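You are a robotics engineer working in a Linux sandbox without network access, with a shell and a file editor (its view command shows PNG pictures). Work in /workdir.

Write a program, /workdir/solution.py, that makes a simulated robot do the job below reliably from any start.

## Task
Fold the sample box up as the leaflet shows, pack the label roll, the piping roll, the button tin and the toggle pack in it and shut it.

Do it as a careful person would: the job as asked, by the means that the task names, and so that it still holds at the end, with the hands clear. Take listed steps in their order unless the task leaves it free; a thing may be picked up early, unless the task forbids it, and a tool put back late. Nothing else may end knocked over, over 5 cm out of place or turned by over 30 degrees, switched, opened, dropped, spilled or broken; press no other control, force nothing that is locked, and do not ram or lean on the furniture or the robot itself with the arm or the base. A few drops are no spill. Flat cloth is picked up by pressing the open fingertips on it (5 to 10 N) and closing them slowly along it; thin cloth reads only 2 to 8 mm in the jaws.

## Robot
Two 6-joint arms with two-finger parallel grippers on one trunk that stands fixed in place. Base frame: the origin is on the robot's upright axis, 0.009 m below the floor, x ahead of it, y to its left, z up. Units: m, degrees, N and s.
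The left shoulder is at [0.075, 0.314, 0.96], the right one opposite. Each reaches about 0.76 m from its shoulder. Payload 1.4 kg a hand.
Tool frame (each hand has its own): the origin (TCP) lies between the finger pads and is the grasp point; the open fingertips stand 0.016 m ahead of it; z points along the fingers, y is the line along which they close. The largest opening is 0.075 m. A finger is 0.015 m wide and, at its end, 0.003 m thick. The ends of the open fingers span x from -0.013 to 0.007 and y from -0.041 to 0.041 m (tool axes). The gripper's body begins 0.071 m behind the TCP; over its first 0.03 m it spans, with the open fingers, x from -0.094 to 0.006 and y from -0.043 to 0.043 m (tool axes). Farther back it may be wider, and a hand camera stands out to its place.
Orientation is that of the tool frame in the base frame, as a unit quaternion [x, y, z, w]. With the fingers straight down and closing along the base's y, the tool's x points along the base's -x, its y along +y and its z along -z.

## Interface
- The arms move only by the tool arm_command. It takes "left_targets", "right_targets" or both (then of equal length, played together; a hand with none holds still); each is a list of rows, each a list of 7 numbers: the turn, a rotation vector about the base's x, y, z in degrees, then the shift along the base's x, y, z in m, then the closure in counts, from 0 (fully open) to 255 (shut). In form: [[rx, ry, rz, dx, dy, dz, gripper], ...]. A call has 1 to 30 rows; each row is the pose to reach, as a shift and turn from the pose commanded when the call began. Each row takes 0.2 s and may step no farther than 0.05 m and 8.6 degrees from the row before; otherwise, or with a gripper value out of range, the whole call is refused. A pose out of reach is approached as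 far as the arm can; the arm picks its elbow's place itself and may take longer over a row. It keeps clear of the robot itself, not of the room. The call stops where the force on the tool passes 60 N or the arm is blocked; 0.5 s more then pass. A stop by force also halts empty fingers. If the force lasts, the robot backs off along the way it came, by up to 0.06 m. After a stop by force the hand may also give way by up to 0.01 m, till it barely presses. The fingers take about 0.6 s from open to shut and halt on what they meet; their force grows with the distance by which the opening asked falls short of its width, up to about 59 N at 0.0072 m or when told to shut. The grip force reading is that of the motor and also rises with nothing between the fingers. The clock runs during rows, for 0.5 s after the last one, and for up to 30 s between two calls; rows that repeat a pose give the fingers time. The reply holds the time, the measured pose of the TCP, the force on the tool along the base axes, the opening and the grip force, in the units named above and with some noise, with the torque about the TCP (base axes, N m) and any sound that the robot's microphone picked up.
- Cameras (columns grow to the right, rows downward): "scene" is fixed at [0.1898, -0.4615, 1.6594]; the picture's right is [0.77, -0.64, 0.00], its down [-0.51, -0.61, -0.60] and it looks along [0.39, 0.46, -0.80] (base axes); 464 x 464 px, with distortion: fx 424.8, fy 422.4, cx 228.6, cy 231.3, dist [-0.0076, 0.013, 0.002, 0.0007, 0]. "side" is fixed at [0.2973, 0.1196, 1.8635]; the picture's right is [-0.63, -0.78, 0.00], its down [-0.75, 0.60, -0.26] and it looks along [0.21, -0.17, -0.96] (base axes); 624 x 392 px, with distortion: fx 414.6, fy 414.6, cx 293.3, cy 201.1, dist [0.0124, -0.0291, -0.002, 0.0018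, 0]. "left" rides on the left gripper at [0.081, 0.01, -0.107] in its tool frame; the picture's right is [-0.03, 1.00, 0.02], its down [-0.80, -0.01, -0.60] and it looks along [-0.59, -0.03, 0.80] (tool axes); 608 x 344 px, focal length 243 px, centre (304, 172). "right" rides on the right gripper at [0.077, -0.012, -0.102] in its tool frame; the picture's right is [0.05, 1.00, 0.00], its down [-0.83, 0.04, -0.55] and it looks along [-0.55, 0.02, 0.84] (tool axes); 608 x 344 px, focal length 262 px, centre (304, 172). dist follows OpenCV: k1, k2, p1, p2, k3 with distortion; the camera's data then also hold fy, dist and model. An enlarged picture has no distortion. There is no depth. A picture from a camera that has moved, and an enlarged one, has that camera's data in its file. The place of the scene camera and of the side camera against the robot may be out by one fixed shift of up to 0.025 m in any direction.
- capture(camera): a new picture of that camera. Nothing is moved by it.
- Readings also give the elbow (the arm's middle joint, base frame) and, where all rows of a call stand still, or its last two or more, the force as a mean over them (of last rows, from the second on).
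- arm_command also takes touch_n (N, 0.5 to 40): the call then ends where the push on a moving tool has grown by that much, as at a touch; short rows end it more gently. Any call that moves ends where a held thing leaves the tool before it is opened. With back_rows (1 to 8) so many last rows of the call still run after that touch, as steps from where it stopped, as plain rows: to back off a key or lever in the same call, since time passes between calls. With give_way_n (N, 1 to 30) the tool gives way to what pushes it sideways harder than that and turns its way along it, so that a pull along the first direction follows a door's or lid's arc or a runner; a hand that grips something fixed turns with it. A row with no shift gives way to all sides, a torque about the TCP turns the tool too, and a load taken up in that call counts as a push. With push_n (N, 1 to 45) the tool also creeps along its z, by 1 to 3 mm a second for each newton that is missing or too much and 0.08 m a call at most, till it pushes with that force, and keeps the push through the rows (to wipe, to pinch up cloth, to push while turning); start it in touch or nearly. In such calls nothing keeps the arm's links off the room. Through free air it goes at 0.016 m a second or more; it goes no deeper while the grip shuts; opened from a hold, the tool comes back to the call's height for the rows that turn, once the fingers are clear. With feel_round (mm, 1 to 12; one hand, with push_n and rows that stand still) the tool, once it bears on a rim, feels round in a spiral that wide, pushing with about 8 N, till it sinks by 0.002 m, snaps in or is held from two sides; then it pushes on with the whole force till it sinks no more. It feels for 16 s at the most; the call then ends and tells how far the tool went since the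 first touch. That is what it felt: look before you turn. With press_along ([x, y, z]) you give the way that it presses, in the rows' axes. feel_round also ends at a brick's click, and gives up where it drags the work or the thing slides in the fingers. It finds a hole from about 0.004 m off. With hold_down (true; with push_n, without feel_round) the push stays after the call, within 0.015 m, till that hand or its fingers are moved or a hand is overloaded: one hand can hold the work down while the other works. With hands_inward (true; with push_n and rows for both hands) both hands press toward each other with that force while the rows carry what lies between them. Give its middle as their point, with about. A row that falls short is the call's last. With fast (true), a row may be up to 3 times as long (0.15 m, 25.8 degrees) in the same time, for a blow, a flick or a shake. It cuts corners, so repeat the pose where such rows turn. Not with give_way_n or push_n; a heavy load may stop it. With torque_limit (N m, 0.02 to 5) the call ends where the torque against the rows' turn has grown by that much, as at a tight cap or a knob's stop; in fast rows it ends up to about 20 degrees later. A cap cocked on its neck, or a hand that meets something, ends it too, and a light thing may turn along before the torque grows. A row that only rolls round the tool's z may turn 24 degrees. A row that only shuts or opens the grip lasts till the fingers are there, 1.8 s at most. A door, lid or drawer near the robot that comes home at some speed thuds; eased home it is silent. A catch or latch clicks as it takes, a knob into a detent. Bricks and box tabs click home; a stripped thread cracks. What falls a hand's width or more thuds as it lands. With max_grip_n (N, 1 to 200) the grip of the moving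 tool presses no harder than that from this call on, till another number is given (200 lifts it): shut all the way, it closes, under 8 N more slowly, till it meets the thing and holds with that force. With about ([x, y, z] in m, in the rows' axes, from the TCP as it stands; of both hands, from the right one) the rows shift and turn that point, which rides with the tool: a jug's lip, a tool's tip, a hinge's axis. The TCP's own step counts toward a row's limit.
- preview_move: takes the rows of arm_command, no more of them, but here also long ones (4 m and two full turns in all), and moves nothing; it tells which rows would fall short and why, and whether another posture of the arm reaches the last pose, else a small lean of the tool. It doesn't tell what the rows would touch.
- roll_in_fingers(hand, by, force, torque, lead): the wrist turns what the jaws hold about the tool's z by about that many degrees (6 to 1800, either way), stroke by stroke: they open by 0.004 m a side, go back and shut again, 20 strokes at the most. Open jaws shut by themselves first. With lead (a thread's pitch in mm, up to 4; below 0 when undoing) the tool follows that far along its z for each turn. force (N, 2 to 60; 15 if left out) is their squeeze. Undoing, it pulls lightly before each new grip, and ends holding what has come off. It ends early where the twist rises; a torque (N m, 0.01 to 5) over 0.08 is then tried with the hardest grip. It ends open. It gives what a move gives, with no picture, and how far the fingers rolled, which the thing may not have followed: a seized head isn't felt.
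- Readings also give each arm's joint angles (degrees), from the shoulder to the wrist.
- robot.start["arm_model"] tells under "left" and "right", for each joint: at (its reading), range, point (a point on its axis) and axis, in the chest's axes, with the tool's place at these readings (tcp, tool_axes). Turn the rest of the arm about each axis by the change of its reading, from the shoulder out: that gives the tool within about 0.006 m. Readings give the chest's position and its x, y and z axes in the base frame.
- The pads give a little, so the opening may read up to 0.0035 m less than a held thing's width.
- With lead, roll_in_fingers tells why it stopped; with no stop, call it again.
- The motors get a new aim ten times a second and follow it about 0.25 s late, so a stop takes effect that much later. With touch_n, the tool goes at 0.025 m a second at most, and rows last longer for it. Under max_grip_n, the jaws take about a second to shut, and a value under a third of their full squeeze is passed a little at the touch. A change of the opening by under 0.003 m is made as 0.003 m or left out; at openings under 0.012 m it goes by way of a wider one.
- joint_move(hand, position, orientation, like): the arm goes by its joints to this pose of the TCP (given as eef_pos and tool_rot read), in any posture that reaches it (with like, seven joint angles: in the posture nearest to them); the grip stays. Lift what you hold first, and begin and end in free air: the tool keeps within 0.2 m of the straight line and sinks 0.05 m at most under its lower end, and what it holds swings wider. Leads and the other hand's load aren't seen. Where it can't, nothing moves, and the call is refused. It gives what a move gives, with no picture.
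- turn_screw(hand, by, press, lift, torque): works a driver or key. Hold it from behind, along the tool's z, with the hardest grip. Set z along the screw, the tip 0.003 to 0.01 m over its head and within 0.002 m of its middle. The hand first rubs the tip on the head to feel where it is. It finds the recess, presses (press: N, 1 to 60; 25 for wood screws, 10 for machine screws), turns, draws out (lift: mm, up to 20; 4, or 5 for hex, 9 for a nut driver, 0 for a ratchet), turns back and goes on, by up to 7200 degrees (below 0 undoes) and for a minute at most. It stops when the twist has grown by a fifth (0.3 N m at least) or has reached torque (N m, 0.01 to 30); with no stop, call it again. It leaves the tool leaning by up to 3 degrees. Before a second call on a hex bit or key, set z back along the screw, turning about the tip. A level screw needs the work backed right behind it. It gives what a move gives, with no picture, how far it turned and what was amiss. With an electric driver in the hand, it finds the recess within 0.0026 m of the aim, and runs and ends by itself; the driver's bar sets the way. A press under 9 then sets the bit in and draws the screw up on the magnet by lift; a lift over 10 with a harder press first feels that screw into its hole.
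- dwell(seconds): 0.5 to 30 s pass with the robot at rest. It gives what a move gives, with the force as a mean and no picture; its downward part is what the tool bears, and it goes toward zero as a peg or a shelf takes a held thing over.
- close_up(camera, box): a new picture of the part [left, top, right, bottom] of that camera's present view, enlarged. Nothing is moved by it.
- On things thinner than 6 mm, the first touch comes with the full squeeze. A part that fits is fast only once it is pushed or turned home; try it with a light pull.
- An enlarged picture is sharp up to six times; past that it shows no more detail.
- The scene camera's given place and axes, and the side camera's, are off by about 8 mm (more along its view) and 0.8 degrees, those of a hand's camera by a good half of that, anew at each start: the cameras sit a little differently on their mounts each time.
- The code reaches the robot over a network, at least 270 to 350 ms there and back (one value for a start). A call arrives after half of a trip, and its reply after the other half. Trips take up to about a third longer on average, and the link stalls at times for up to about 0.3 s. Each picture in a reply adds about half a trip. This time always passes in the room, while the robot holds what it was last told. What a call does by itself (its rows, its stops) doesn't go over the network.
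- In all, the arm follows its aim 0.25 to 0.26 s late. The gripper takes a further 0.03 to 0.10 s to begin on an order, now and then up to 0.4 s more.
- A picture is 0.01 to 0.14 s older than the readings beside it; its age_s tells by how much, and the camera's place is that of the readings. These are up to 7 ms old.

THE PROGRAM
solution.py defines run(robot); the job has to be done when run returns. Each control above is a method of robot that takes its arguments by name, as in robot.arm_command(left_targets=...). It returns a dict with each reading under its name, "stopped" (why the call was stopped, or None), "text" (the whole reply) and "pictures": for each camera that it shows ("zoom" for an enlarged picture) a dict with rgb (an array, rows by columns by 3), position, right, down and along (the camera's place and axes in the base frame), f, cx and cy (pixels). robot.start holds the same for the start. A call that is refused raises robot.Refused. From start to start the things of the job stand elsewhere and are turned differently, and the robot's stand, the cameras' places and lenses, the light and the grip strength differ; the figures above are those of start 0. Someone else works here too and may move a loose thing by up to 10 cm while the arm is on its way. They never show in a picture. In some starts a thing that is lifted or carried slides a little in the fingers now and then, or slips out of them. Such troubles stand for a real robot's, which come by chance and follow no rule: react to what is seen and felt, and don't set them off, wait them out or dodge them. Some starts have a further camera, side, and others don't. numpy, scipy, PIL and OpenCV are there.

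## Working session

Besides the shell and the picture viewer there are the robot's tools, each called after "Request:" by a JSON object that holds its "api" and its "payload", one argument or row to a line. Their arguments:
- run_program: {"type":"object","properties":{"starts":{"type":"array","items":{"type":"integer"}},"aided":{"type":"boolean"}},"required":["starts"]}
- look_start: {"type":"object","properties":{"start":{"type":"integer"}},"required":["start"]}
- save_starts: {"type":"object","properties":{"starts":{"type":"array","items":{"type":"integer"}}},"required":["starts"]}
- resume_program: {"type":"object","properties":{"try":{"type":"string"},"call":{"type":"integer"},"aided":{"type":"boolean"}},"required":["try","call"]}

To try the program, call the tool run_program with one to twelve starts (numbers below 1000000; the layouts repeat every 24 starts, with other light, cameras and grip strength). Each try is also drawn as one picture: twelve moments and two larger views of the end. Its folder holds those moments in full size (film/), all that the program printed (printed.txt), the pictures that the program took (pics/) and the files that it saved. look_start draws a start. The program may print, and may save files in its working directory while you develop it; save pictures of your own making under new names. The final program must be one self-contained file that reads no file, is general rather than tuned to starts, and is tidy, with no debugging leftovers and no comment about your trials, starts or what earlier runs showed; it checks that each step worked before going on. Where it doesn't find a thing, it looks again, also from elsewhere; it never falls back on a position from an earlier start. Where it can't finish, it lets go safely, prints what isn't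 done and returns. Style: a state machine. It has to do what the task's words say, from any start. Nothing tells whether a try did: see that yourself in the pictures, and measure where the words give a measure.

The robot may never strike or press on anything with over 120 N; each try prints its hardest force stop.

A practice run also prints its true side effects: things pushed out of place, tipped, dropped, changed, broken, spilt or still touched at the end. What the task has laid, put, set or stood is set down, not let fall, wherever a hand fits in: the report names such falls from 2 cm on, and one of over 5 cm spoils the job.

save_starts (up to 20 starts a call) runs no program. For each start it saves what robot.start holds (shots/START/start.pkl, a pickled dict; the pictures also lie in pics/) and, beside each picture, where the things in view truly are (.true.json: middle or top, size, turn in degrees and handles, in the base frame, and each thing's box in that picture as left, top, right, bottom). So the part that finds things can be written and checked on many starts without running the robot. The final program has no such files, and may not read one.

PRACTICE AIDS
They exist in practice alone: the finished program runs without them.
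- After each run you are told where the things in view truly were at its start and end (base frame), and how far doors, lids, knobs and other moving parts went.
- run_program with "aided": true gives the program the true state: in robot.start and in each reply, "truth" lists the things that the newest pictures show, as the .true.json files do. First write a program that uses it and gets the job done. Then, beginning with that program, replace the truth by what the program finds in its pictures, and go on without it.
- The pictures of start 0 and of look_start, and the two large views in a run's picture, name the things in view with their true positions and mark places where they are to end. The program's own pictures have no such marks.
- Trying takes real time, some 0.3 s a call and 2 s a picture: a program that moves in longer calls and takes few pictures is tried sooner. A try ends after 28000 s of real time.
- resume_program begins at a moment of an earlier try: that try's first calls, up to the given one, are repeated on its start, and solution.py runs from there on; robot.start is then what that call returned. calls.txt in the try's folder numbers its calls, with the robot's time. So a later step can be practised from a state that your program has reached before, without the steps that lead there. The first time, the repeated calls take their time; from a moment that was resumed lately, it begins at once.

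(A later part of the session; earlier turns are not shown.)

```bash
cd /workdir && cat build rg sm && cat src/z_dev.py
```

```text
#!/bin/sh
# ./build final | ./build "dict-args e.g. resume='054_start2/state26',ticks=3,until='x',fails=0,state='y'"
cd /workdir; cat src/[a-f]_*.py > solution.py; [ "$1" = final ] || { cat src/z_dev.py src/z_exp.py; echo "CFG=dict($1)"; } >> solution.py; python3 -m py_compile solution.py
#!/bin/sh
# ./rg run start from to
N=3000 ./lg runs/$1_start$2 all | awk -v a=$3 -v b=$4 '($1+0>=a && $1+0<=b)' | sed 's/ moved / m/;s/ err / e/' | cut -c1-${W:-140} | head -${M:-60}; echo
#!/usr/bin/env python3
# ./sm NNN : one short summary per start of that run
import sys,glob,re
for f in sorted(glob.glob('/workdir/runs/%s*/log.txt'%sys.argv[1]),key=lambda f:int(re.search(r'start(\d+)',f)[1])):
    out=[];last=None;st=None;L=open(f).read().split('\n')
    for l in L:
        w=l.split()
        if not w: continue
        if w[0]=='==' and w[1]!=st: st=w[1];out.append('|%s@%s'%(st.replace('fold_',''),w[2]))
        elif 'STROKE' in l:
            k=w[2][0]+':'+''.join(x[0] for x in w[3:-3])+w[-2]
            out.append(w[-1] if k==last else k+' '+w[-1]);last=k
        elif w[0]=='TROUBLE': out.append('!(%s)'%l[8:60].replace('the ',''))
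        elif 'MISS' in l: out.append('miss'+w[0])
        elif 'Error' in l: out.append(l[:80])
        elif 'blocked' in l or 'force on' in l or 'leant' in l or 'left the' in l or 'thud' in l: out.append('stop'+w[0])
    print(f.split('/')[3],*out,[l for l in L if l.startswith('==')][-1].split()[-1])
import sys,pickle,time
from PIL import Image
np.set_printoptions(precision=1,suppress=True,linewidth=220)
class D: q=0;n=0;truth={};seen={};last={};job=None;clock=0
def short(n): return ''.join(w[0] for w in n.split())
def note(r):
    D.seen={t['name'].replace('sample box ','').replace('lid flap','flap').replace('lid wing','wing'):t for t in r.get('truth',[])};D.truth.update(D.seen);D.clock=r.get('clock',D.clock)
def true_box():
    T=D.seen if 'sample box' in D.seen else D.truth
    if 'sample box' not in T: return None
    a=[(0,0)];b=[T['sample box']['centre'][:2]]
    for n in('left side','right side','front wall','back wall'):
        if n in T: a.append(PANELS[n].hinge[:2]);b.append(T[n]['pivot'][:2])
    a=np.array(a)@[1,1j];b=np.array(b)@[1,1j]*1000;k=np.sum((b-b.mean())*np.conj(a-a.mean()))+3000*np.exp(1j*np.radians(T['sample box']['yaw']));k/=abs(k);c=b.mean()-k*a.mean()
    return vec(c.real,c.imag,T['sample box']['centre'][2]*1000,np.degrees(np.angle(k)))
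def changes():
    out=[]
    for n,t in sorted(D.seen.items()):
        if 'now' in t and abs(t['now']-D.last.get(n,0))>1.4: out.append('%s=%.0f'%(short(n),t['now']));D.last[n]=t['now']
    b=true_box()
    if b is not None:
        b=np.r_[b,D.truth['sample box'].get('tilt',0)]
        if abs(b-D.last.get('box',0)).max()>1.9: out.append('box%s'%np.round(b).astype(int));D.last['box']=b
    return ' '.join(out)
def where():
    f=sys._getframe(2)
    while f and (not isinstance(f.f_locals.get('self'),Bench) or f.f_code.co_name=='work'): f=f.f_back
    return '%s:%d'%(f.f_code.co_name,f.f_lineno-f.f_code.co_firstlineno) if f else ''
_call=Arms.call
def call(self,control,**k):
    D.n+=1;r=_call(self,control,**k);note(r)
    if control=='capture':
        p=r['pictures'][k['camera']]
        pickle.dump(dict(p=p,hand=k['camera'],tool=self.read(k['camera']) if k['camera'] in SIDE else None,gap={h:self.gap(h) for h in SIDE},truth=D.truth,box=true_box(),mean=self.belief.mean,cov=self.belief.cov),open('%03d.pkl'%D.n,'wb'));Image.fromarray(p['rgb']).save('%03d.png'%D.n);return r
    ex=[l[:170] for l in r['text'].split('\n') if not l.startswith(('left_','right_','chest','clock','left joints','right joints','stops so far','stopped'))]
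    hs=[]
    for h in SIDE:
        if h+'_targets' in k:
            B=self.belief.box;pt=self.aim[h].point.copy();pt[1]=np.sign(pt[1])*self.gap(h)/2;p=apply(inv(B)@self.here(h).tool,pt)
            if where()[:9]=='tip_front' and pt[1]>5: hs.append(str(np.round(apply(inv(B)@self.here(h).tool,pt*[1,-1,1])).astype(int)))
            if p[2]<100: hs.append('%s%s g%.0f/%.0f'%(h[0],np.round(p).astype(int),self.gap(h),r[h+'_finger_force'])+(' F%s'%np.round(B[:3,:3].T@self.aim[h].push).astype(int) if norm(self.aim[h].push)>.5 else ''))
    print(D.n,where(),*hs,'|',changes(),*([str(r['stopped']).replace('stopped in ','').replace('the held thing ','')[:70]] if r['stopped'] else []),*ex,file=D.log)
    return r
Arms.call=call
_refine=OutlineFit.refine
def refine(self,s):
    r=_refine(self,s);D.q=max(D.q,r[0]);return r
OutlineFit.refine=refine
_see=Belief.see_box
def see(self,view,search=False):
    D.q=0;t=time.process_time();tip=lambda:apply(inv(self.box)@self.true_pose(view.hand,view.tool),TIP);a=tip();ok=_see(self,view,search);b=true_box()
    e=['%s%+.0f'%(short(n),self.angle(n)-D.seen[n]['now']) for n in FOLDS if n in D.seen and abs(self.angle(n)-D.seen[n]['now'])>2.5]
    if b is None: e=['%s=%.0f'%(short(n),self.angle(n)) for n in FOLDS if abs(self.angle(n)-D.last.get(n,0))>2];D.last.update({n:self.angle(n) for n in FOLDS if abs(self.angle(n)-D.last.get(n,0))>2})
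    print(D.n,'SEE' if ok else 'MISS',view.hand[0],'search'*search,'q%.2f'%D.q,'moved',np.round(tip()-a).astype(int),'err' if b is not None else 'box',np.round(self.mean[:4] if b is None else wrap(self.mean[:4]-b)).astype(int),*e,file=D.log);return ok
Belief.see_box=see
_tips=Belief.see_fingertips
def tips(self,view,gap):
    ok=_tips(self,view,gap);print(D.n,'TIPS',ok,self.mean[self.mount[view.hand]],file=D.log);return ok
Belief.see_fingertips=tips
_sight=sight
def sight(b,views,thing,*a):
    r=_sight(b,views,thing,*a);t=D.truth.get(thing);print(D.n,'SIGHT',thing,'%.2f'%r.likeness,r.place,'' if not t else r.place-1000*vec(*t['centre'][:2]),file=D.log);return r
_bring=Bench.bring
def bring(self,needs,usual):
    r=_bring(self,needs,usual);print(D.n,'BRING',r,self.belief.mean[[0,1,3]].round(),*[h[0]+str([int(self.ease(h,t,self.belief.box)) for t in ts]).replace(' ','') for h,ts in needs.items() if h in SIDE],'all %.0f'%self.ease_of(needs),'crowd %.0f'%self.crowding(self.belief.mean[[0,1,3]]),file=D.log);return r
Bench.bring=bring
_crease=Job.crease
def crease(self,hand,stance,furthest):
    f=stance[0];a=self.belief.angle(f);print(D.n,'STROKE',hand,*stance,'%.0f'%a,file=D.log);_crease(self,hand,stance,furthest)
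    D.idle=0 if self.belief.angle(f)>max(a+2,8) else getattr(D,'idle',0)+1
    if D.idle>=CFG.get('idle',4): raise KeyError('no progress')
Job.crease=crease
def plain(o):
    if isinstance(o,(Job,Belief,Arms,Desk)): return ('obj',type(o).__name__,{k:plain(v) for k,v in o.__dict__.items() if k!='robot' and not(k=='belief' and isinstance(o,Arms))})
    if isinstance(o,(Way,Sighting)): return ('nt',type(o).__name__,list(o))
    if type(o) is dict: return {k:plain(v) for k,v in o.items()}
    return o
def rich(o):
    if type(o) is tuple and len(o)==3 and type(o[0]) is str and o[0]=='obj': r=object.__new__(globals()[o[1]]);r.__dict__.update(rich(o[2]));return r
    if type(o) is tuple and len(o)==3 and type(o[0]) is str and o[0]=='nt': return globals()[o[1]](*o[2])
    if type(o) is dict: return {k:rich(v) for k,v in o.items()}
    return o
def run(robot):
    import traceback
    D.log=open('log.txt','w',1);cfg=dict(CFG);state=cfg.get('state','survey');job=Job(robot)
    if robot.start['clock']>0:
        j,state,D.n,D.truth,D.last=min((pickle.load(open('/workdir/runs/'+f,'rb')) for f in cfg['resume'].split()),key=lambda s:abs(rich(s[0]).arms.reply['clock']-robot.start['clock'])+1000*sum(norm(vec(*rich(s[0]).arms.reply[h+'_eef_pos'])-robot.start[h+'_eef_pos']) for h in SIDE if h+'_eef_pos' in robot.start));j=rich(j);job.arms.__dict__.update(j.__dict__.pop('arms').__dict__);job.__dict__.update(j.__dict__);job.arms.belief=job.belief;job.arms.reply=robot.start;state=cfg.get('state',state)
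    note(robot.start);D.job=job;fails=0;count=Counter();upset=cfg.get('upset',False)
    for tick in range(cfg.get('ticks',150)):
        pickle.dump((plain(job),state,D.n,D.truth,D.last),open('state%d'%D.n,'wb'));print('==',state,D.n,'t%.0f'%D.clock,file=D.log)
        count[state]+=1
        if state is None or state==cfg.get('until') or count[state]>{'shut':6,'raise_back':8,'pack':12}.get(state,40): break
        try:
            if upset: job.recover()
            upset=False;state=getattr(job,state)()
        except (Trouble,robot.Refused) as e:
            print('TROUBLE',e,file=D.log);fails+=1;upset=True
            if fails>cfg.get('fails',0): break
        except Exception: traceback.print_exc(file=D.log);break
    else: pickle.dump((plain(job),state,D.n,D.truth,D.last),open('state%d'%D.n,'wb'));print('== end',state,D.n,file=D.log)
    if state is None: job.let_go()
def snap(job,name,centre=ZERO):
    r=job.arms.robot;ims=[]
    for cam in('scene','side'):
        try: p=r.capture(camera=cam)['pictures'][cam]
        except Exception: continue
        d=apply(job.belief.box,centre)/1000-p['position'];u,v=[p['f']*(d@p[k])/(d@p['along'])+p[c] for k,c in(('right','cx'),('down','cy'))]
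        ims.append(cv2.resize(r.close_up(camera=cam,box=[int(u-55),int(v-55),int(u+55),int(v+55)])['pictures']['zoom']['rgb'],(608,608)));D.n+=2
    top=np.hstack((ims*2)[:2]);D.n+=2
    Image.fromarray(np.vstack([top,np.hstack([r.capture(camera=h)['pictures'][h]['rgb'] for h in SIDE])])).save(name+'.png')
```

```bash
cd /workdir && cat src/e_bench.py
```

```text
# ----------------------------------------------------------------------------------- handling things

# Where the box is best worked on: x, y, yaw.
LID_AWAY, LID_ASLANT, LID_LEFT, LID_NEAR = vec([410, 30, -90], [400, 0, -50], [390, -50, 0], [480, 20, 50])
WORK_CENTRE, WORK_WIDTH = vec(430, 30), 660
EASY, AJAR = 5, 40
EMPTY = 8  # the jaws hold no thing where they close further
ALIKE = 0.53  # the least likeness that tells a thing from the others


class Bench:
    """Looks at the table, and moves the box and the things to where the hands can work on them."""

    def __init__(self, robot):
        self.belief = Belief()
        self.arms = Arms(robot, self.belief)
        self.desk, self.calibrated = None, set()
        self.things, self.taken_at, self.packed = {}, {}, []

    def view(self, hand):
        view = self.arms.view(hand)
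        if hand not in self.calibrated and self.arms.gap(hand) > 70:
            if self.belief.see_fingertips(view, self.arms.gap(hand)):
                self.calibrated.add(hand)
        return view

    def view_from(self, hand, x, y, height, heading, tilt, lean=0):
        """A view from a place that is given for the left hand, and mirrored for the right one."""
        side = SIDE[hand]
        self.arms.travel(hand, way(vec(x, side * y, self.belief.table + height),
                                   attitude(side * heading, tilt, side * lean), 0 if hand in self.calibrated else WIDE))
        return self.view(hand)

    def look_round(self):
        """Finds the box, the table's edges, the leaflet's stand and the things."""
        arms, belief, views, found = self.arms, self.belief, [], 0
        for hand in sorted(SIDE, key=lambda hand: -SIDE[hand] * arms.read(hand)[1, 3]):
            arms.park(hand)
        for hand in SIDE:
            for spot in ((290, 130, 190, -15, -8), (400, 150, 110, -30, 20, -30), (370, 80, 110, 0, 25, 25)):
                views.append(self.view_from(hand, *spot))
                found += found and belief.see_box(views[-1]) or belief.see_box(views[-1], search=True)
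            for spot in ((410, 280, 170, -90, -15), (350, 200, 170, 65, -10), (270, 370, 185, 0, -12)):
                views.append(self.view_from(hand, *spot))
                found += found and belief.see_box(views[-1])
        if found < 6:
            self.belief = arms.belief = Belief()
            self.calibrated.clear()
            raise Trouble("the box is not to be seen")
        self.desk = Desk(belief, views)
        self.things = {thing: self.spot(thing, views) for thing in THINGS}

    def spot(self, thing, views):
        """Where on the whole table the views show the thing."""
        places = grid((430, 0), (330, 660), 3)
        allowed = np.minimum(self.desk.support(places), self.desk.clearance(places)) > 10
        seen = sight(self.belief, views, thing, places, allowed)
        if seen.likeness < ALIKE:
            raise Trouble(f"the {thing} is not to be seen")
        return seen

    def look(self, hand):
        """Finds the box from where the hand is, trusting less and less that it is as it was."""
        view, belief = self.view(hand), self.belief
        belief.unsettle([flank + " side" for flank in FLANK], 4)
        if belief.see_box(view):
            return
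        for shift, turn, search in ((8, 3, False), (40, 12, True)):
            belief.unsettle(FOLDS, 5)
            belief.loosen(shift, turn)
            if belief.see_box(view, search):
                return
        raise Trouble("the box is not where it was")

    def find_box(self):
        """Looks for the box from high up, with either hand."""
        self.belief.loosen(15, 6)
        self.belief.unsettle(FOLDS, 5)
        found = False
        for hand in SIDE:
            view = self.view_from(hand, 270, 160, 215, -25, -8)
            found = self.belief.see_box(view) or self.belief.see_box(view, search=True) or found
            self.arms.park(hand)
            if not found:
                self.belief.loosen(50, 20)
        if not found:
            raise Trouble("the box is not to be seen")

    def let_go(self):
        """Puts back a thing that is held, and draws both hands off the work, as far as they are able to."""
        arms, mishaps = self.arms, (Trouble, self.arms.robot.Refused)
        for hand in SIDE:
            with suppress(*mishaps):
                arms.go({hand: [arms.here(hand)]})
        for hand in sorted(SIDE, key=lambda hand: -arms.read(hand)[2, 3]):
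            with suppress(*mishaps):
                if hand in self.taken_at and arms.gap(hand) > EMPTY:
                    arms.travel(hand, raised(self.taken_at[hand], 30), 65)
                    arms.go({hand: [self.taken_at[hand]]}, step=10)
                self.taken_at.pop(hand, None)
                here = arms.here(hand)
                if self.tip_height(hand) < 150:
                    arms.jaws(hand, min(WIDE, arms.gap(hand) + 30 * (arms.gap(hand) > 1)))
                    with suppress(Trouble):
                        arms.go({hand: [shifted(here, -65 * here.tool[:3, 2])]}, step=15)
                arms.park(hand, 215 if self.belief.angle("back wall") > 10 else 90)

    def on_box(self, paths):
        return {hand: [framed(self.belief.box, target) for target in path] for hand, path in paths.items()}

    def work(self, paths, **options):
        """Goes through way points that are given in the box frame."""
        self.arms.go(self.on_box(paths), **options)

    def tip_height(self, hand):
        return apply(inv(self.belief.box) @ self.arms.here(hand).tool, TIP)[2]

    def visit(self, hand, target):
        """Takes the hand to a way point in the box frame and looks from there."""
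        for _ in range(3):
            self.arms.travel(hand, framed(self.belief.box, target))
            self.look(hand)
            if norm(change_between(self.arms.here(hand).tool, self.belief.box @ target.tool)) < 25:
                return
        raise Trouble(f"the {hand} hand does not get to the box")

    def visit_alone(self, hand, target):
        self.arms.park(OTHER[hand])
        self.visit(hand, target)

    def hold(self, hand, target):
        """Pins the box down with the fingertips."""
        self.visit_alone(hand, raised(target, 70))
        self.work({hand: [raised(target, 15), target._replace(push=-3 * Z)]}, step=12)
        self.arms.go({hand: [self.arms.here(hand, target.push)]})

    def take(self, hand, grip, force=25):
        """Takes a raised panel by its faces."""
        self.visit(hand, raised(grip, 78 - apply(grip.tool, TIP)[2])._replace(gap=AJAR))
        self.work({hand: [grip._replace(gap=AJAR)]}, step=12)
        if not 1 < self.arms.jaws(hand, 0, force) < 7:
            raise Trouble("the card is not between the fingers")

    def release(self, hand, grip):
        self.arms.jaws(hand, max(AJAR, self.arms.aim[hand].gap))
        self.visit(hand, raised(grip, 92 - apply(grip.tool, TIP)[2]))

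    def ease(self, hand, target, frames=np.eye(4)):
        """The hand's room at a way point: degrees to a joint's stop, or as much for 3 mm to an obstacle.

        A hand that presses down needs the table under both fingers, and is commanded nearer to the robot's body.
        One that presses hard is steady only near its shoulder, and while its wrist is hardly twisted.
        """
        tools, press = frames @ target.tool, max(0, -target.push[2])
        corners = HAND_CORNERS @ np.swapaxes(tools[..., :3, :3], -1, -2) + tools[..., None, :3, 3]
        places = corners[..., :2]
        free = np.min([self.desk.clearance(places), norm(places - SHOULDER[hand][:2], axis=-1) - 85,
                       outside_box(corners[..., ::2] - press * vec(1.5, 2.5), BODY) - BODY_MARGIN], (0, -1))
        if press:
            free = np.minimum(free, self.desk.support(places[..., :2, :]).min(-1))
        if press > 25:
            free = np.min([free, 75 - 1.5 * abs(joints_for(hand, tools)[..., 5]),
                           485 - norm(tools[..., :2, 3] - SHOULDER[hand][:2], axis=-1)], 0)
        return np.minimum(slack(hand, tools), free / 3)

    def ease_of(self, needs, boxes=None):
        """The least room on the way points, given in the box frame, of the left hand, the right hand and both at once."""
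        boxes = self.belief.box if boxes is None else boxes
        rooms = [self.ease(hand, target, boxes) for hand in SIDE for target in needs.get(hand, ())]
        rooms += [space_between(*(boxes @ pair[hand].tool for hand in SIDE)) / 3 - 9 for pair in needs.get("both", ())]
        return np.min(rooms, 0)

    def apart(self, places, but=None):
        """How far places lie from the things on the table, but for one."""
        return np.min([np.full(places.shape[:-1], 100), *(norm(places - seen.place, axis=-1) - THING_RADIUS
                                                          for thing, seen in self.things.items() if thing != but)], 0)

    def crowding(self, states):
        """By how much the box, at each x, y and yaw, comes too near to other things or to the table's edge."""
        outline = edge_points(panel_poses(np.eye(4), self.belief.mean[4:]), slice(None, None, 10))[:, :2]
        places = states[..., None, :2] + turned(outline, states[..., 2:])
        free = np.min([self.desk.clearance(places), places[..., 0] - 90, self.apart(places)], (0, -1))
        footing = PANELS["floor"].outline[:, :2] * (1 if len(self.packed) == len(THINGS) else 0.2)
        support = self.desk.support(states[..., None, :2] + turned(footing, states[..., 2:])).min(-1)
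        return np.maximum(0, 25 - free) + np.maximum(0, 30 - support)

    def boxes_at(self, states):
        return flat_pose(states[..., 0], states[..., 1], self.belief.mean[2], states[..., 2])

    def bring(self, needs, usual):
        """Moves the box, unless the hands can reach these way points where it is. Tells whether they can."""
        def comfort(states):
            return np.minimum(self.ease_of(needs, self.boxes_at(states)), 14) - self.crowding(states) / 2

        goal = optimise(lambda states: comfort(states) - norm((states - usual) / [60, 60, 20], axis=-1),
                        usual, vec(110, 150, 40 if self.raised_sides() else 0), 150)
        now = self.belief.mean[Belief.PLANAR]
        if comfort(now) > min(EASY, comfort(goal) - 3) and abs(wrap(now[2] - goal[2])) < 35:
            return True
        self.carry(self.route(now, goal))
        return False

    def route(self, start, goal):
        """The states through which the box gets to the goal, swerving round what is in its way."""
        parts = np.linspace(0, 1, 17)[:, None]

        def routes(swerves, end):
            return start + parts * (end - start) + swerves[..., None, :] * np.sqrt(4 * parts * (1 - parts))

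        def merit(states):
            astray = np.maximum(0, norm(states[..., :2] - WORK_CENTRE, axis=-1) - 100).sum(-1)
            return -self.crowding(states).sum(-1) - (norm(np.diff(states, axis=-2), axis=-1).sum(-1) + astray) / 10

        turn = wrap(goal[2] - start[2])
        ends = [vec(*goal[:2], start[2] + by) for by in (turn - 360, turn, turn + 360) if abs(by) < 220]
        return max((routes(optimise(lambda swerves: merit(routes(swerves, end)), ZERO, vec(100, 150, 20), 30), end)
                    for end in ends), key=merit)

    def raised_sides(self):
        return [flank for flank in FLANK if self.belief.angle(flank + " side") > 55]

    def carry(self, route):
        """Slides the box as far along the route as one grip allows: by a raised side, else by pressing on it."""
        arms, belief, boxes, sides = self.arms, self.belief, self.boxes_at(route), self.raised_sides()
        if not sides:
            grips = product(SIDE, [vec(0, y, HALF_CARD) for y in (40, 90)], range(-90, 270, 45), (-12, 0, 12, 25))
        elif belief.angle("back wall") < 10:
            grips = product(SIDE, [vec(88 * FLANK[side], 0, 22) for side in sides], (-90, 90), (-12, 0, 12, 25))
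        else:
            grips = product(["right"], [vec(87 * FLANK[side], -40, 28) for side in sides], [90], (0, 12, 25))
        options = []
        for hand, place, heading, tilt in grips:
            grip = way(place, attitude(heading, tilt))
            room = np.minimum.accumulate(self.ease(hand, grip, boxes))
            count = np.count_nonzero(room > EASY)
            options.append((count, room[count - 1] - abs(tilt) / 3, hand, grip))
        count, _, hand, grip = max(options, key=lambda option: option[:2])
        if count < 2:
            raise Trouble("the box cannot be moved")

        arms.park(OTHER[hand])
        if sides:
            push = -Z
            self.take(hand, grip)
        else:
            push = 4 * unit(boxes[-1, :3, 3] - boxes[0, :3, 3]) - 8 * Z
            self.hold(hand, grip._replace(gap=WIDE, push=-8 * Z))
        belief.mean[Belief.PLANAR] = route[count - 1]
        belief.loosen(8, 4)
        for side in sides:
            belief.expect(side + " side", belief.angle(side + " side"), 2)
        arms.go({hand: [framed(box, grip)._replace(push=push) for box in boxes[1:count]]}, step=15)
        self.release(hand, grip)

    def grasp_for(self, hand, thing, liked_tilt=4):
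        """The way point at which the hand best takes the thing, its tilt and its merit."""
        _, place, yaw = self.things[thing]
        straight, options = bearing(*place - SHOULDER[hand][:2]), []
        headings = yaw + vec(0, 180) if thing == "toggle pack" else straight + np.arange(-90, 91, 30)
        for heading, tilt in product(headings, range(-24, 41, 8)):
            grasp = way(vec(*place, self.belief.table + 5), attitude(heading, tilt), WIDE)
            fingers = apply(grasp.tool, vec([-10, -42, 10], [-10, 42, 10]))[:, :2]
            room = min(self.ease(hand, grasp), 14, self.apart(fingers, thing).min())
            options.append((grasp, tilt, room - abs(tilt - liked_tilt) / 3 - abs(wrap(heading - straight)) / 40))
        return max(options, key=lambda option: option[2])

    def find(self, hand, thing):
        """Takes the hand right above the thing, wherever that has got to."""
        for _ in range(4):
            known = self.things[thing].place
            self.arms.travel(hand, raised(self.grasp_for(hand, thing)[0], 50), 55)
            seen = sight(self.belief, [self.view(hand)], thing, grid(known, (150, 150), 3))
            if seen.likeness > 0.35 and norm(seen.place - known) < 20:
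                self.things[thing] = seen
                return
            self.things[thing] = seen if seen.likeness > ALIKE else self.spot(thing, [
                self.view_from(hand, 300, 370, 185, heading, -12) for heading in (-35, 35)])
        raise Trouble(f"the {hand} hand does not get to the {thing}")

    def pick(self, hand, thing, liked_tilt=4):
        """Takes the thing, with the fingertips just clear of the table, and gives the hand's tilt."""
        arms, (widest, force) = self.arms, (47, 5) if thing == "toggle pack" else (56, 7)
        arms.park(OTHER[hand])
        self.find(hand, thing)
        grasp, tilt, _ = self.grasp_for(hand, thing, liked_tilt)
        arms.go({hand: [raised(grasp, 28), raised(grasp, -1)]}, step=10)
        self.taken_at[hand] = grasp._replace(gap=None)
        arms.jaws(hand, 0, force)
        for _ in range(3):
            arms.go({hand: [raised(arms.here(hand), 2)]})
            if arms.jaws(hand, 0, force) <= widest:
                break
        if not EMPTY < arms.gap(hand) <= widest:
            raise Trouble(f"the {thing} is not between the fingers")
        return tilt

    def check_grip(self, hand, thing):
        if self.arms.gap(hand) < EMPTY:
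            place = apply(self.belief.true_pose(hand, self.arms.stopped_at[hand]), TIP)[:2]
            self.things[thing] = self.things[thing]._replace(place=place)
            raise Trouble(f"the {thing} slipped out of the fingers")

    def convey(self, hand, thing, target):
        """Carries the thing low over the table to a way point."""
        self.arms.stopped_at = {hand: self.arms.read(hand)}
        self.arms.travel(hand, target, 36, 20)
        self.check_grip(hand, thing)

    def put(self, hand, thing, path):
        """Sets the thing down at the end of the path and looks where it lies."""
        arms = self.arms
        self.convey(hand, thing, path[0])
        arms.go({hand: [*path[1:], path[-1]._replace(push=-2 * Z)]}, step=10)
        self.check_grip(hand, thing)
        arms.jaws(hand, 62 if "roll" in thing else arms.gap(hand) + 11)
        del self.taken_at[hand]
        place = apply(path[-1].tool, TIP)[:2]
        self.things[thing] = Sighting(1, place, bearing(*path[-1].tool[:2, 0]))
        arms.go({hand: [arms.here(hand), raised(arms.here(hand), 55)]}, step=15)
        seen = sight(self.belief, [self.view(hand)], thing, grid(place, (150, 150), 3))
        if seen.likeness > ALIKE:
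            self.things[thing] = seen

    def parking_merit(self, hand, thing, places, tilts):
        """How well places suit the thing: out of the box's way, on the table, apart from the rest and in reach."""
        headings = bearing(*(places - SHOULDER[hand][:2]).T)
        frames = flat_pose(*places.T, self.belief.table + 5, headings)
        room = np.min([self.ease(hand, way(ZERO, attitude(0, tilt)), frames) for tilt in tilts], 0)
        apart = self.apart(places, thing)
        return np.minimum(0, [2 * (room - 12), self.desk.support(places) - 50, (apart - 65) / 2, 520 - places[..., 0],
                              (SIDE[hand] * (places[..., 1] - WORK_CENTRE[1]) - WORK_WIDTH / 2) / 3]).sum(0)

    def put_aside(self, hand, thing):
        """Moves the thing out of the box's way, if it has to be. Tells whether it had to."""
        start, tilt = self.things[thing].place, self.grasp_for(hand, thing)[1]

        def best_place():
            return optimise(lambda places: self.parking_merit(hand, thing, places, (4, tilt))
                            - norm(places - start, axis=-1) / 50, vec(380, 400 * SIDE[hand]), vec(170, 150), 100)

        now, then = self.parking_merit(hand, thing, vec(start, best_place()), (np.clip(tilt, -8, 16),))
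        if now > then - 12:
            return False
        tilt = self.pick(hand, thing)
        place = best_place()
        target = way(vec(*place, self.belief.table + 5), attitude(bearing(*place - SHOULDER[hand][:2]), tilt))
        self.put(hand, thing, [raised(target, 30), target])
        return True
```

```bash
cd /workdir && M=32 ./rg 103 1 505 540; echo ----; grep -n "== shut" runs/103_start8/log.txt runs/103_start11/log.txt; M=14 ./rg 103 0 358 380
```

```text
507 SEE r q0.91 m[1 0 0] e[-9 2 1 0] ls+3 lfe-6
510 carry:30 r[88 -39 28] g2/21 F[0 0 -1] | box[401 -50 744 -1 0]
511 release:1 r[83 -41 24] g40/0 F[0 0 -1]
513 SEE r q0.98 m[-3 2 0] e[-8 0 1 0] rbe+5 lfe-6
513 BRING False [394. -50. -1.] r[38,37,40] l[25,47,34] all 26 crowd 0
513 BRING True [394. -50. -1.] r[38,37,40] l[25,47,34] all 26 crowd 0
515 SEE r q0.99 m[0 0 0] e[-8 0 1 0] rbe+6 lfe-6
518 SEE l q0.99 m[1 0 0] e[-8 0 1 0] lfe-6
520 push_lid:9 l[1 162 96] g0/40 F[0 1 0]
521 push_lid:9 | bw=54
522 push_lid:9 | bw=64
523 push_lid:9 | bw=76 l=11 box[401 -52 744 -1 0]
524 push_lid:9 | bw=86 l=13
525 push_lid:9 | bw=90 l=23
526 lower_lid:3 | box[402 -56 744 -1 0]
527 lower_lid:5 | l=25
528 lower_lid:5 | l=30
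529 lower_lid:5 | l=37
530 lower_lid:5 | l=43
531 lower_lid:5 l[-1 16 94] g75/1 F[-1 0 -1] | l=49
532 lower_lid:5 l[-1 14 85] g75/0 F[0 0 -2] | l=56
533 lower_lid:5 l[-2 13 76] g75/1 F[0 0 -2] | l=64
534 lower_lid:6 l[0 15 75] g75/1 F[0 0 -3]
536 SEE r q0.97 m[-1 3 0] e[-7 2 1 0] rbe+6
537 tuck_flap:2 l[-2 19 72] g69/0 F[0 -1 -2] | l=66
539 tuck_flap:4 l[-3 15 73] g69/0 F[0 -1 -2] r[0 -90 62] g0/43 | box[402 -58 744 -1 0]

----
runs/103_start8/log.txt:635:== shut 543 t1515
runs/103_start8/log.txt:645:== shut 551 t1534
runs/103_start8/log.txt:692:== shut 596 t1620
runs/103_start11/log.txt:611:== shut 519 t1464
runs/103_start11/log.txt:621:== shut 527 t1482
runs/103_start11/log.txt:669:== shut 572 t1566
359 crease:17 l[-44 193 2] g75/0 F[0 0 -4]
360 crease:30 l[-44 193 1] g66/8 F[4 0 -27] | lw=42
361 crease:31 l[-39 191 4] g12/21 F[4 0 -27] | lw=164 box[594 31 750 54 0]
363 crease:34 l[65 194 65] g75/0 | lw=97
364 SEE l q0.93 m[-5 -1 0] e[1 10 2 1] ls+3
371 SEE l q0.99 m[0 0 0] e[2 13 2 1] ls+3
374 SEE r q1.00 m[0 0 0] e[2 12 2 1] ls+3
379 SEE l q0.99 m[0 0 0] e[2 12 2 1]0 ls+3
```

```bash
cd /workdir && M=26 ./rg 103 1 540 560; echo ---8; M=26 ./rg 103 8 572 592;  echo ---11; M=22 ./rg 103 11 548 568; grep -n "BRING\|STROKE" runs/103_start0/log.txt | tail -14 | cut -c1-150
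```

```text
541 tuck_flap:4 l[-2 15 74] g69/0 F[0 -1 -2] r[-1 -76 61] g0/44 F[0 0 1] | f=76
542 tuck_flap:4 l[0 17 75] g69/1 F[0 -1 -2] r[-1 -70 61] g0/44 F[0 0 1] | f=86 l=63
543 tuck_flap:4 l[-1 15 76] g69/1 F[1 -1 -2] r[-1 -63 59] g0/44 F[0 1 1] | f=97
544 tuck_flap:4 l[0 14 77] g69/0 F[1 -2 -2] r[0 -59 61] g0/44 F[0 2 1] | f=106 l=61 box[404 -61 744 0 0]
545 tuck_flap:4 l[0 14 77] g69/1 F[1 -2 -3] r[0 -58 61] g0/44 F[0 2 1] | f=108
546 tuck_flap:4 l[2 12 77] g69/0 F[1 -2 -3] r[2 -56 60] g0/44 F[0 3 2] | f=112 box[407 -63 744 -1 0]
547 tuck_flap:4 l[3 9 77] g69/0 F[1 -2 -4] r[2 -56 59] g0/44 F[0 3 2] | f=116 box[407 -65 744 -1 0]
548 tuck_flap:4 l[4 6 75] g66/1 F[1 -2 -6] r[1 -59 57] g0/43 F[0 3 2] | f=118 l=64 box[408 -68 744 -2 0]
549 tuck_flap:4 l[5 3 72] g67/1 F[1 -2 -7] r[0 -61 56] g0/44 F[0 3 2] | f=122 l=67
550 tuck_flap:4 l[5 5 64] g67/0 F[1 -2 -8] r[-1 -63 56] g0/44 F[0 3 2] | bw=86 f=123 l=80
551 tuck_flap:4 l[6 6 64] g67/2 F[1 -1 -8] r[-1 -63 57] g0/44 F[0 3 2]
552 tuck_flap:6 r[-2 -130 89] g0/44 | bw=88 l=95 box[402 -51 744 -2 0]
553 press_lid:3 l[-1 7 49] g73/1 F[0 0 -13] | bw=90 l=92 box[403 -60 744 -3 0]
555 press_lid:5 | bw=52 f=72 l=56
557 MISS l q0.00 m[0 0 0] e[-8 8 1 2] bw+34 l+38 f+14 lfe-6
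558 SEE l q0.91 m[-2 4 0] e[-9 4 1 0] bw+3 l-3 lfe-6
559 SEE r q0.99 m[-1 3 0] e[-8 1 1 1] rfe-5 lfe-6

---8
572 lower_lid:6 l[1 14 77] g75/0 F[0 0 -3]
574 SEE r q0.97 m[-1 4 0] e[-1 6 2 1] fw+3
575 tuck_flap:2 l[0 17 73] g69/0 F[0 -1 -2] | l=68
579 tuck_flap:4 l[0 16 75] g69/0 F[0 0 -2] r[-1 -76 61] g0/42 | f=75
580 tuck_flap:4 l[-1 15 74] g69/0 F[0 0 -2] r[-1 -71 58] g0/42 F[0 1 0] | f=85 l=67
581 tuck_flap:4 l[2 17 77] g69/0 F[0 0 -2] r[1 -63 62] g0/42 F[0 1 1] | f=96 l=64
582 tuck_flap:4 l[1 16 76] g69/0 F[0 -1 -3] r[1 -58 62] g0/42 F[0 2 1] | f=104
583 tuck_flap:4 l[1 16 77] g69/0 F[0 -1 -3] r[1 -58 62] g0/42 F[0 2 1]
584 tuck_flap:4 l[1 15 75] g69/1 F[1 -2 -4] r[1 -57 58] g0/42 F[0 3 1] | f=106
585 tuck_flap:4 l[2 10 75] g69/0 F[1 -3 -5] r[2 -58 57] g0/42 F[0 3 1] | f=114 box[402 -67 738 -3 0]
586 tuck_flap:4 l[3 4 75] g69/1 F[1 -3 -6] r[2 -60 57] g0/42 F[0 3 1] | f=120 box[403 -73 738 -4 0]
587 tuck_flap:4 l[4 3 69] g67/2 F[1 -3 -7] r[0 -60 55] g0/42 F[0 3 1] | f=126 l=74
588 tuck_flap:4 l[4 4 65] g67/1 F[1 -1 -7] r[-2 -62 55] g0/43 F[0 3 2] | bw=86 f=122 l=80
589 tuck_flap:4 l[4 5 65] g67/1 F[0 -1 -7] r[-2 -63 56] g0/42 F[0 2 2] | f=119
590 tuck_flap:6 r[1 -130 91] g0/42 | bw=88 l=95 box[398 -53 738 -3 0]
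591 press_lid:3 l[-3 11 49] g72/0 F[0 0 -13] | bw=90 l=92 box[398 -58 738 -4 0]

---11
548 lower_lid:6 l[1 15 75] g75/0 F[0 0 -3]
550 SEE r q0.95 m[-4 1 0] e[-1 -6 2 -1] fw+4
551 tuck_flap:2 l[0 18 75] g70/1 F[0 -1 -2]
553 tuck_flap:4 l[-2 16 72] g70/0 F[0 -1 -2] r[0 -88 64] g0/44 | l=67
555 tuck_flap:4 l[-2 16 73] g70/0 F[0 -1 -1] r[-1 -76 60] g0/43 | f=77
556 tuck_flap:4 l[-2 17 75] g70/0 F[0 0 -1] r[-1 -68 61] g0/44 F[0 0 0] | f=89 l=65
557 tuck_flap:4 l[-1 16 75] g70/0 F[1 -1 -2] r[0 -63 60] g0/43 F[0 1 1] | f=98
558 tuck_flap:4 l[0 15 76] g70/0 F[1 -1 -2] r[1 -58 61] g0/44 F[0 1 1] | f=107 l=63 box[397 -46 742 1 0]
559 tuck_flap:4 l[0 15 76] g70/0 F[1 -1 -2] r[0 -58 61] g0/44 F[0 2 1]
560 tuck_flap:4 l[0 15 75] g70/0 F[1 -2 -3] r[1 -57 59] g0/44 F[0 2 1] | f=109
561 tuck_flap:4 l[3 10 75] g70/0 F[1 -2 -3] r[3 -57 59] g0/44 F[0 2 1] | f=116 box[400 -51 742 0 0]
562 tuck_flap:4 l[3 6 74] g67/0 F[1 -2 -4] r[1 -60 56] g0/44 F[0 2 1] | l=65 box[400 -54 742 -1 0]
563 tuck_flap:4 l[3 6 72] g67/0 F[1 -2 -5] r[1 -61 55] g0/44 F[-1 3 1] | f=119 l=67
564 tuck_flap:4 l[3 3 66] g67/1 F[1 -2 -7] r[-2 -63 56] g0/44 F[-1 2 1] | f=124 l=74
565 tuck_flap:4 l[4 4 65] g67/1 F[1 -1 -7] r[-2 -63 55] g0/44 F[0 2 2] | bw=89 f=122 l=77
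566 tuck_flap:6 r[-2 -130 88] g0/44 | bw=88 l=95 rbe=90 box[399 -47 742 -1 0]
567 press_lid:3 l[2 6 50] g72/1 F[0 0 -13] | bw=90 l=92

196:159 BRING True [417.  36. -98.] l[31,27] r[17,24,18,26,40,36,29,20,16,20,17,8,15,8] all 8 crowd 0
235:196 BRING False [425.  19. -77.] r[19,14] l[18,23,19,29,46,35,37,29,25,29,26,17,24,7] all 7 crowd 0
237:196 BRING True [425.  19. -77.] r[19,14] l[18,23,19,29,46,35,37,29,25,29,26,17,24,7] all 7 crowd 0
266:222 BRING True [423.  25. -76.] l[26,21,8,31,10] r[16,18,44,37,34,48] all 8 crowd 0
279:233 BRING True [427.  26. -76.] l[25,20,9,30,11] r[17,19,43,38,33,46] all 10 crowd 0
343:295 BRING False [484.  18.  49.] l[14,13,34,39] all 13 crowd 0
345:295 STROKE left right wing -1 0 0
358:306 STROKE left right wing -1 0 16
367:313 STROKE left right wing -1 0 40
380:323 STROKE left right wing -1 0 66
398:339 BRING False [587.  35.  54.] l[12,14,37,33] all 13 crowd 0
400:339 STROKE left left wing 1 8 0
413:350 STROKE left left wing 1 8 16
422:357 STROKE left left wing 1 8 41
```

```bash
cd /workdir && cat src/d_motion.py
```

```text
# ------------------------------------------------------------------------------------------ moving

Way = namedtuple("Way", "tool gap push point")
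Way.__doc__ = "A true pose of the tool, its opening (None: as it is) and the force that a point of it exerts."
FLEX = vec(0.1, 0.135, 0.11, 0, 0, 0)  # how much each link bends unseen, as a part of what its joint gives
MOST_LEAD = 12.5  # by which a joint's command may lie beyond the joint


def way(place, axes, gap=None, push=ZERO, point=TIP):
    """The way point that puts a point of the tool at a place."""
    return Way(pose(place - axes @ point, axes), gap, push, point)


def framed(frame, target):
    return target._replace(tool=frame @ target.tool, push=frame[:3, :3] @ target.push)


def shifted(target, shift):
    return target._replace(tool=pose(shift) @ target.tool, push=ZERO)


def raised(target, height):
    return shifted(target, height * Z)


def giving(hand, joints, target):
    """How far each joint gives under the way point's force."""
    angles = np.degrees(levers(hand, joints, target.point) @ target.push / JOINT_STIFFNESS)
    return angles / max(1, abs(angles).max() / MOST_LEAD)


class Arms:
    """Moves the soft arms along true poses, allowing for joint friction and for the forces wanted."""

    def __init__(self, robot, belief):
        self.robot, self.belief = robot, belief
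        self.reply = robot.start
        self.command = {hand: self.read(hand) for hand in SIDE}
        self.aim = {hand: Way(self.read(hand), WIDE, ZERO, TIP) for hand in SIDE}
        self.heard, self.stopped_at = "", {}

    def call(self, control, **arguments):
        reply = getattr(self.robot, control)(**arguments)
        self.heard += "".join(line for line in reply["text"].splitlines() if "heard" in line)
        if "left_eef_pos" in reply:
            self.reply = reply
        return reply

    def read(self, hand):
        axes = Rotation.from_quat(self.reply[hand + "_tool_rot"]).as_matrix()
        return pose(1000 * vec(*self.reply[hand + "_eef_pos"]), axes)

    def gap(self, hand):
        return 1000 * self.reply[hand + "_finger_gap"]

    def unbent(self, hand):
        """What the hand would read where it is, if its load did not bend the links."""
        joints = joints_for(hand, self.read(hand))
        return chain(hand, joints - FLEX * giving(hand, joints, self.aim[hand]))[0]

    def here(self, hand, push=ZERO):
        """The way point at which the hand is now."""
        return Way(self.belief.true_pose(hand, self.unbent(hand)), None, push, self.aim[hand].point)

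    def view(self, hand):
        return View(hand, self.call("capture", camera=hand)["pictures"][hand], self.read(hand))

    def wait(self, seconds):
        self.call("dwell", seconds=seconds)

    def jaws(self, hand, gap, force=200):
        """Opens or shuts the jaws on the spot and gives the opening that they come to."""
        self.aim[hand] = self.aim[hand]._replace(gap=gap)
        self.play([{hand: (self.command[hand], gap)}], max_grip_n=force)
        return self.gap(hand)

    def go(self, paths, step=25, turn=5, rest=1, **options):
        """Takes each hand through its way points; two hands keep time with each other."""
        aims = {hand: [self.aim[hand]] for hand in paths}
        for targets in zip(*paths.values()):
            legs = {}
            for hand, target in zip(paths, targets):
                start = aims[hand][-1]
                tool = self.belief.reading_for(hand, target.tool)
                legs[hand] = start, target._replace(tool=tool, gap=start.gap if target.gap is None else target.gap)
            count = max(max(strides(start.tool, end.tool, step, turn), int(norm(end.push - start.push) / 2.5))
                        for start, end in legs.values())
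            for (hand, (start, end)), part in product(legs.items(), np.arange(1, count + 1) / count):
                aims[hand].append(Way(blend(start.tool, end.tool, part), start.gap + part * (end.gap - start.gap),
                                      start.push + part * (end.push - start.push), end.point))
        commands = [self.commands_for(hand, path[1:]) for hand, path in aims.items()]
        rows = [dict(zip(aims, row)) for row in zip(*commands)]
        self.aim.update({hand: path[-1] for hand, path in aims.items()})
        self.play(rows + rows[-1:] * rest, **options)

    def follow(self, paths, limit):
        """Goes through way points against a load, of up to limit, that it learns from how the hands lag."""
        for targets in zip(*paths.values()):
            pushed = {}
            for hand, target in zip(paths, targets):
                aim, read = self.aim[hand], self.unbent(hand)
                arms = levers(hand, joints_for(hand, read), aim.point)
                give = 1000 * arms.T @ (arms / JOINT_STIFFNESS[:, None])
                push = aim.push + 0.7 * np.linalg.solve(give, apply(aim.tool, aim.point) - apply(read, aim.point))
                pushed[hand] = [target._replace(push=push * limit / max(limit, norm(push)))]
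            self.go(pushed, step=6)

    def commands_for(self, hand, aims):
        """The commands under which the joints come to these aims against their friction and the load."""
        commands, last, sense = [], joints_for(hand, self.read(hand)), np.zeros(6)
        least = min(0, slack(hand, self.aim[hand].tool), slack(hand, self.read(hand))) - 2
        for aim in aims:
            if slack(hand, aim.tool) < least:
                raise Trouble(f"the {hand} hand cannot reach its work")
            joints = joints_for(hand, aim.tool)
            load = giving(hand, joints, aim)
            joints += FLEX * load
            moved = abs(joints - last) > 0.1
            sense[moved], last[moved] = np.sign(joints - last)[moved], joints[moved]
            friction = vec(0.3, 0.3, 0.62, 0.5, 0.55, 0.5)
            friction += abs(weight_torques(hand, joints)) * vec(0, 0.11, 0, 0.4, 0, 0)
            lead = sense * friction + load - vec(0, 0.17, 0.13, 0, 0, 0)
            commands.append((chain(hand, np.clip(joints + lead, *JOINT_RANGE))[0], aim.gap))
        return commands

    def play(self, rows, **options):
        """Sends rows of commanded poses and openings, and takes them up again after a stop."""
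        stops = 0
        pressing = {hand: (self.command[hand], aim.gap) for hand, aim in self.aim.items() if aim.push.any()}
        while rows:
            rows = self.divided(rows, *((15, 3) if stops else (49, 7.5)))
            targets = {hand + "_targets": [self.row(hand, *row[hand]) for row in rows[:30]] for hand in rows[0]}
            reply = self.call("arm_command", **targets, **options)
            if not reply["stopped"] and "out of reach" not in reply["text"]:
                self.command.update({hand: tool for hand, (tool, _) in rows[:30][-1].items()})
                rows = rows[30:]
                continue
            stops += 1
            self.stopped_at = {hand: self.read(hand) for hand in SIDE}
            for hand in SIDE:
                self.settle(hand)
            if stops > 3 or "out of reach" in reply["text"]:
                self.aim.update({hand: Way(self.read(hand), self.aim[hand].gap, ZERO, TIP) for hand in SIDE})
                raise Trouble("an arm could not follow its path")
            done = next((int(word) for word in reply["stopped"].split() if word.isdigit()), 1)
            rows = [{**pressing, **row} for row in rows[min(done, len(rows)) - 1:]]

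    def divided(self, rows, step, turn):
        result, last = [], dict(self.command)
        for row in rows:
            count = max(strides(last[hand], tool, step, turn) for hand, (tool, _) in row.items())
            result += [{hand: (blend(last[hand], tool, part), gap) for hand, (tool, gap) in row.items()}
                       for part in np.arange(1, count + 1) / count]
            last = {hand: tool for hand, (tool, _) in row.items()}
        return result

    def row(self, hand, tool, gap):
        change = change_between(self.command[hand], tool)
        return np.r_[change[3:], change[:3] / 1000, 255 * np.clip(1 - gap / WIDE, 0, 1)].tolist()

    def settle(self, hand):
        """Makes the pose that the hand reads its commanded one."""
        tool = self.command[hand] = self.read(hand)
        with suppress(self.robot.Refused):
            self.call("joint_move", hand=hand, position=(tool[:3, 3] / 1000).tolist(),
                      orientation=Rotation.from_matrix(tool[:3, :3]).as_quat().tolist(),
                      like=self.reply[hand + "_joint angles"])

    def travel(self, hand, target, height=75, step=40):
        """Goes to a way point with the fingertips at least this high over the table on the way."""
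        if not self.aim[hand].push.any() and strides(self.read(hand), self.aim[hand].tool, 10, 3) > 1:
            self.settle(hand)
        start = self.here(hand)
        ends = [raised(end, max(0, self.belief.table + height - apply(end.tool, TIP)[2])) for end in (start, target)]
        lowest = min(end.tool[2, 3] for end in ends)
        tools = [chain(hand, joints)[0] for joints in np.linspace(*[joints_for(hand, end.tool) for end in ends], 7)]
        swing = [raised(target._replace(tool=tool), max(0, lowest - tool[2, 3])) for tool in tools[1:]]
        self.go({hand: [start, ends[0], *swing, target]}, step=step, turn=7)

    def park(self, hand, height=90):
        spot = way(vec(270, 370 * SIDE[hand], self.belief.table + 185), attitude(-12 * SIDE[hand], -3))
        if norm(change_between(self.here(hand).tool, spot.tool)) > 25:
            self.travel(hand, spot, height)
```

```bash
cd /workdir; W=200 M=8 ./rg 103 8 590 600; grep -n "==\|TROUBLE" runs/103_start1/log.txt | tail -16
```

```text
590 tuck_flap:6 r[1 -130 91] g0/42 | bw=88 l=95 box[398 -53 738 -3 0]
591 press_lid:3 l[-3 11 49] g72/0 F[0 0 -13] | bw=90 l=92 box[398 -58 738 -4 0]
593 press_lid:5 | bw=87 f=87
595 SEE l q0.96 m[-3 2 0] e[1 3 2 1]
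596 SEE r q0.98 m[0 -1 0] e[2 4 2 1]

506:== raise_back 426 t1227
507:== pack 426 t1227
518:== pack 435 t1254
539:== pack 453 t1306
557:== pack 470 t1349
576:== pack 488 t1396
594:== pack 505 t1432
595:== shut 505 t1432
605:== shut 513 t1450
653:TROUBLE the lid does not stay down
654:== shut 559 t1536
719:TROUBLE the lid does not stay down
720:== shut 619 t1652
786:TROUBLE the lid does not stay down
787:== shut 679 t1770
849:TROUBLE the lid does not stay down
```

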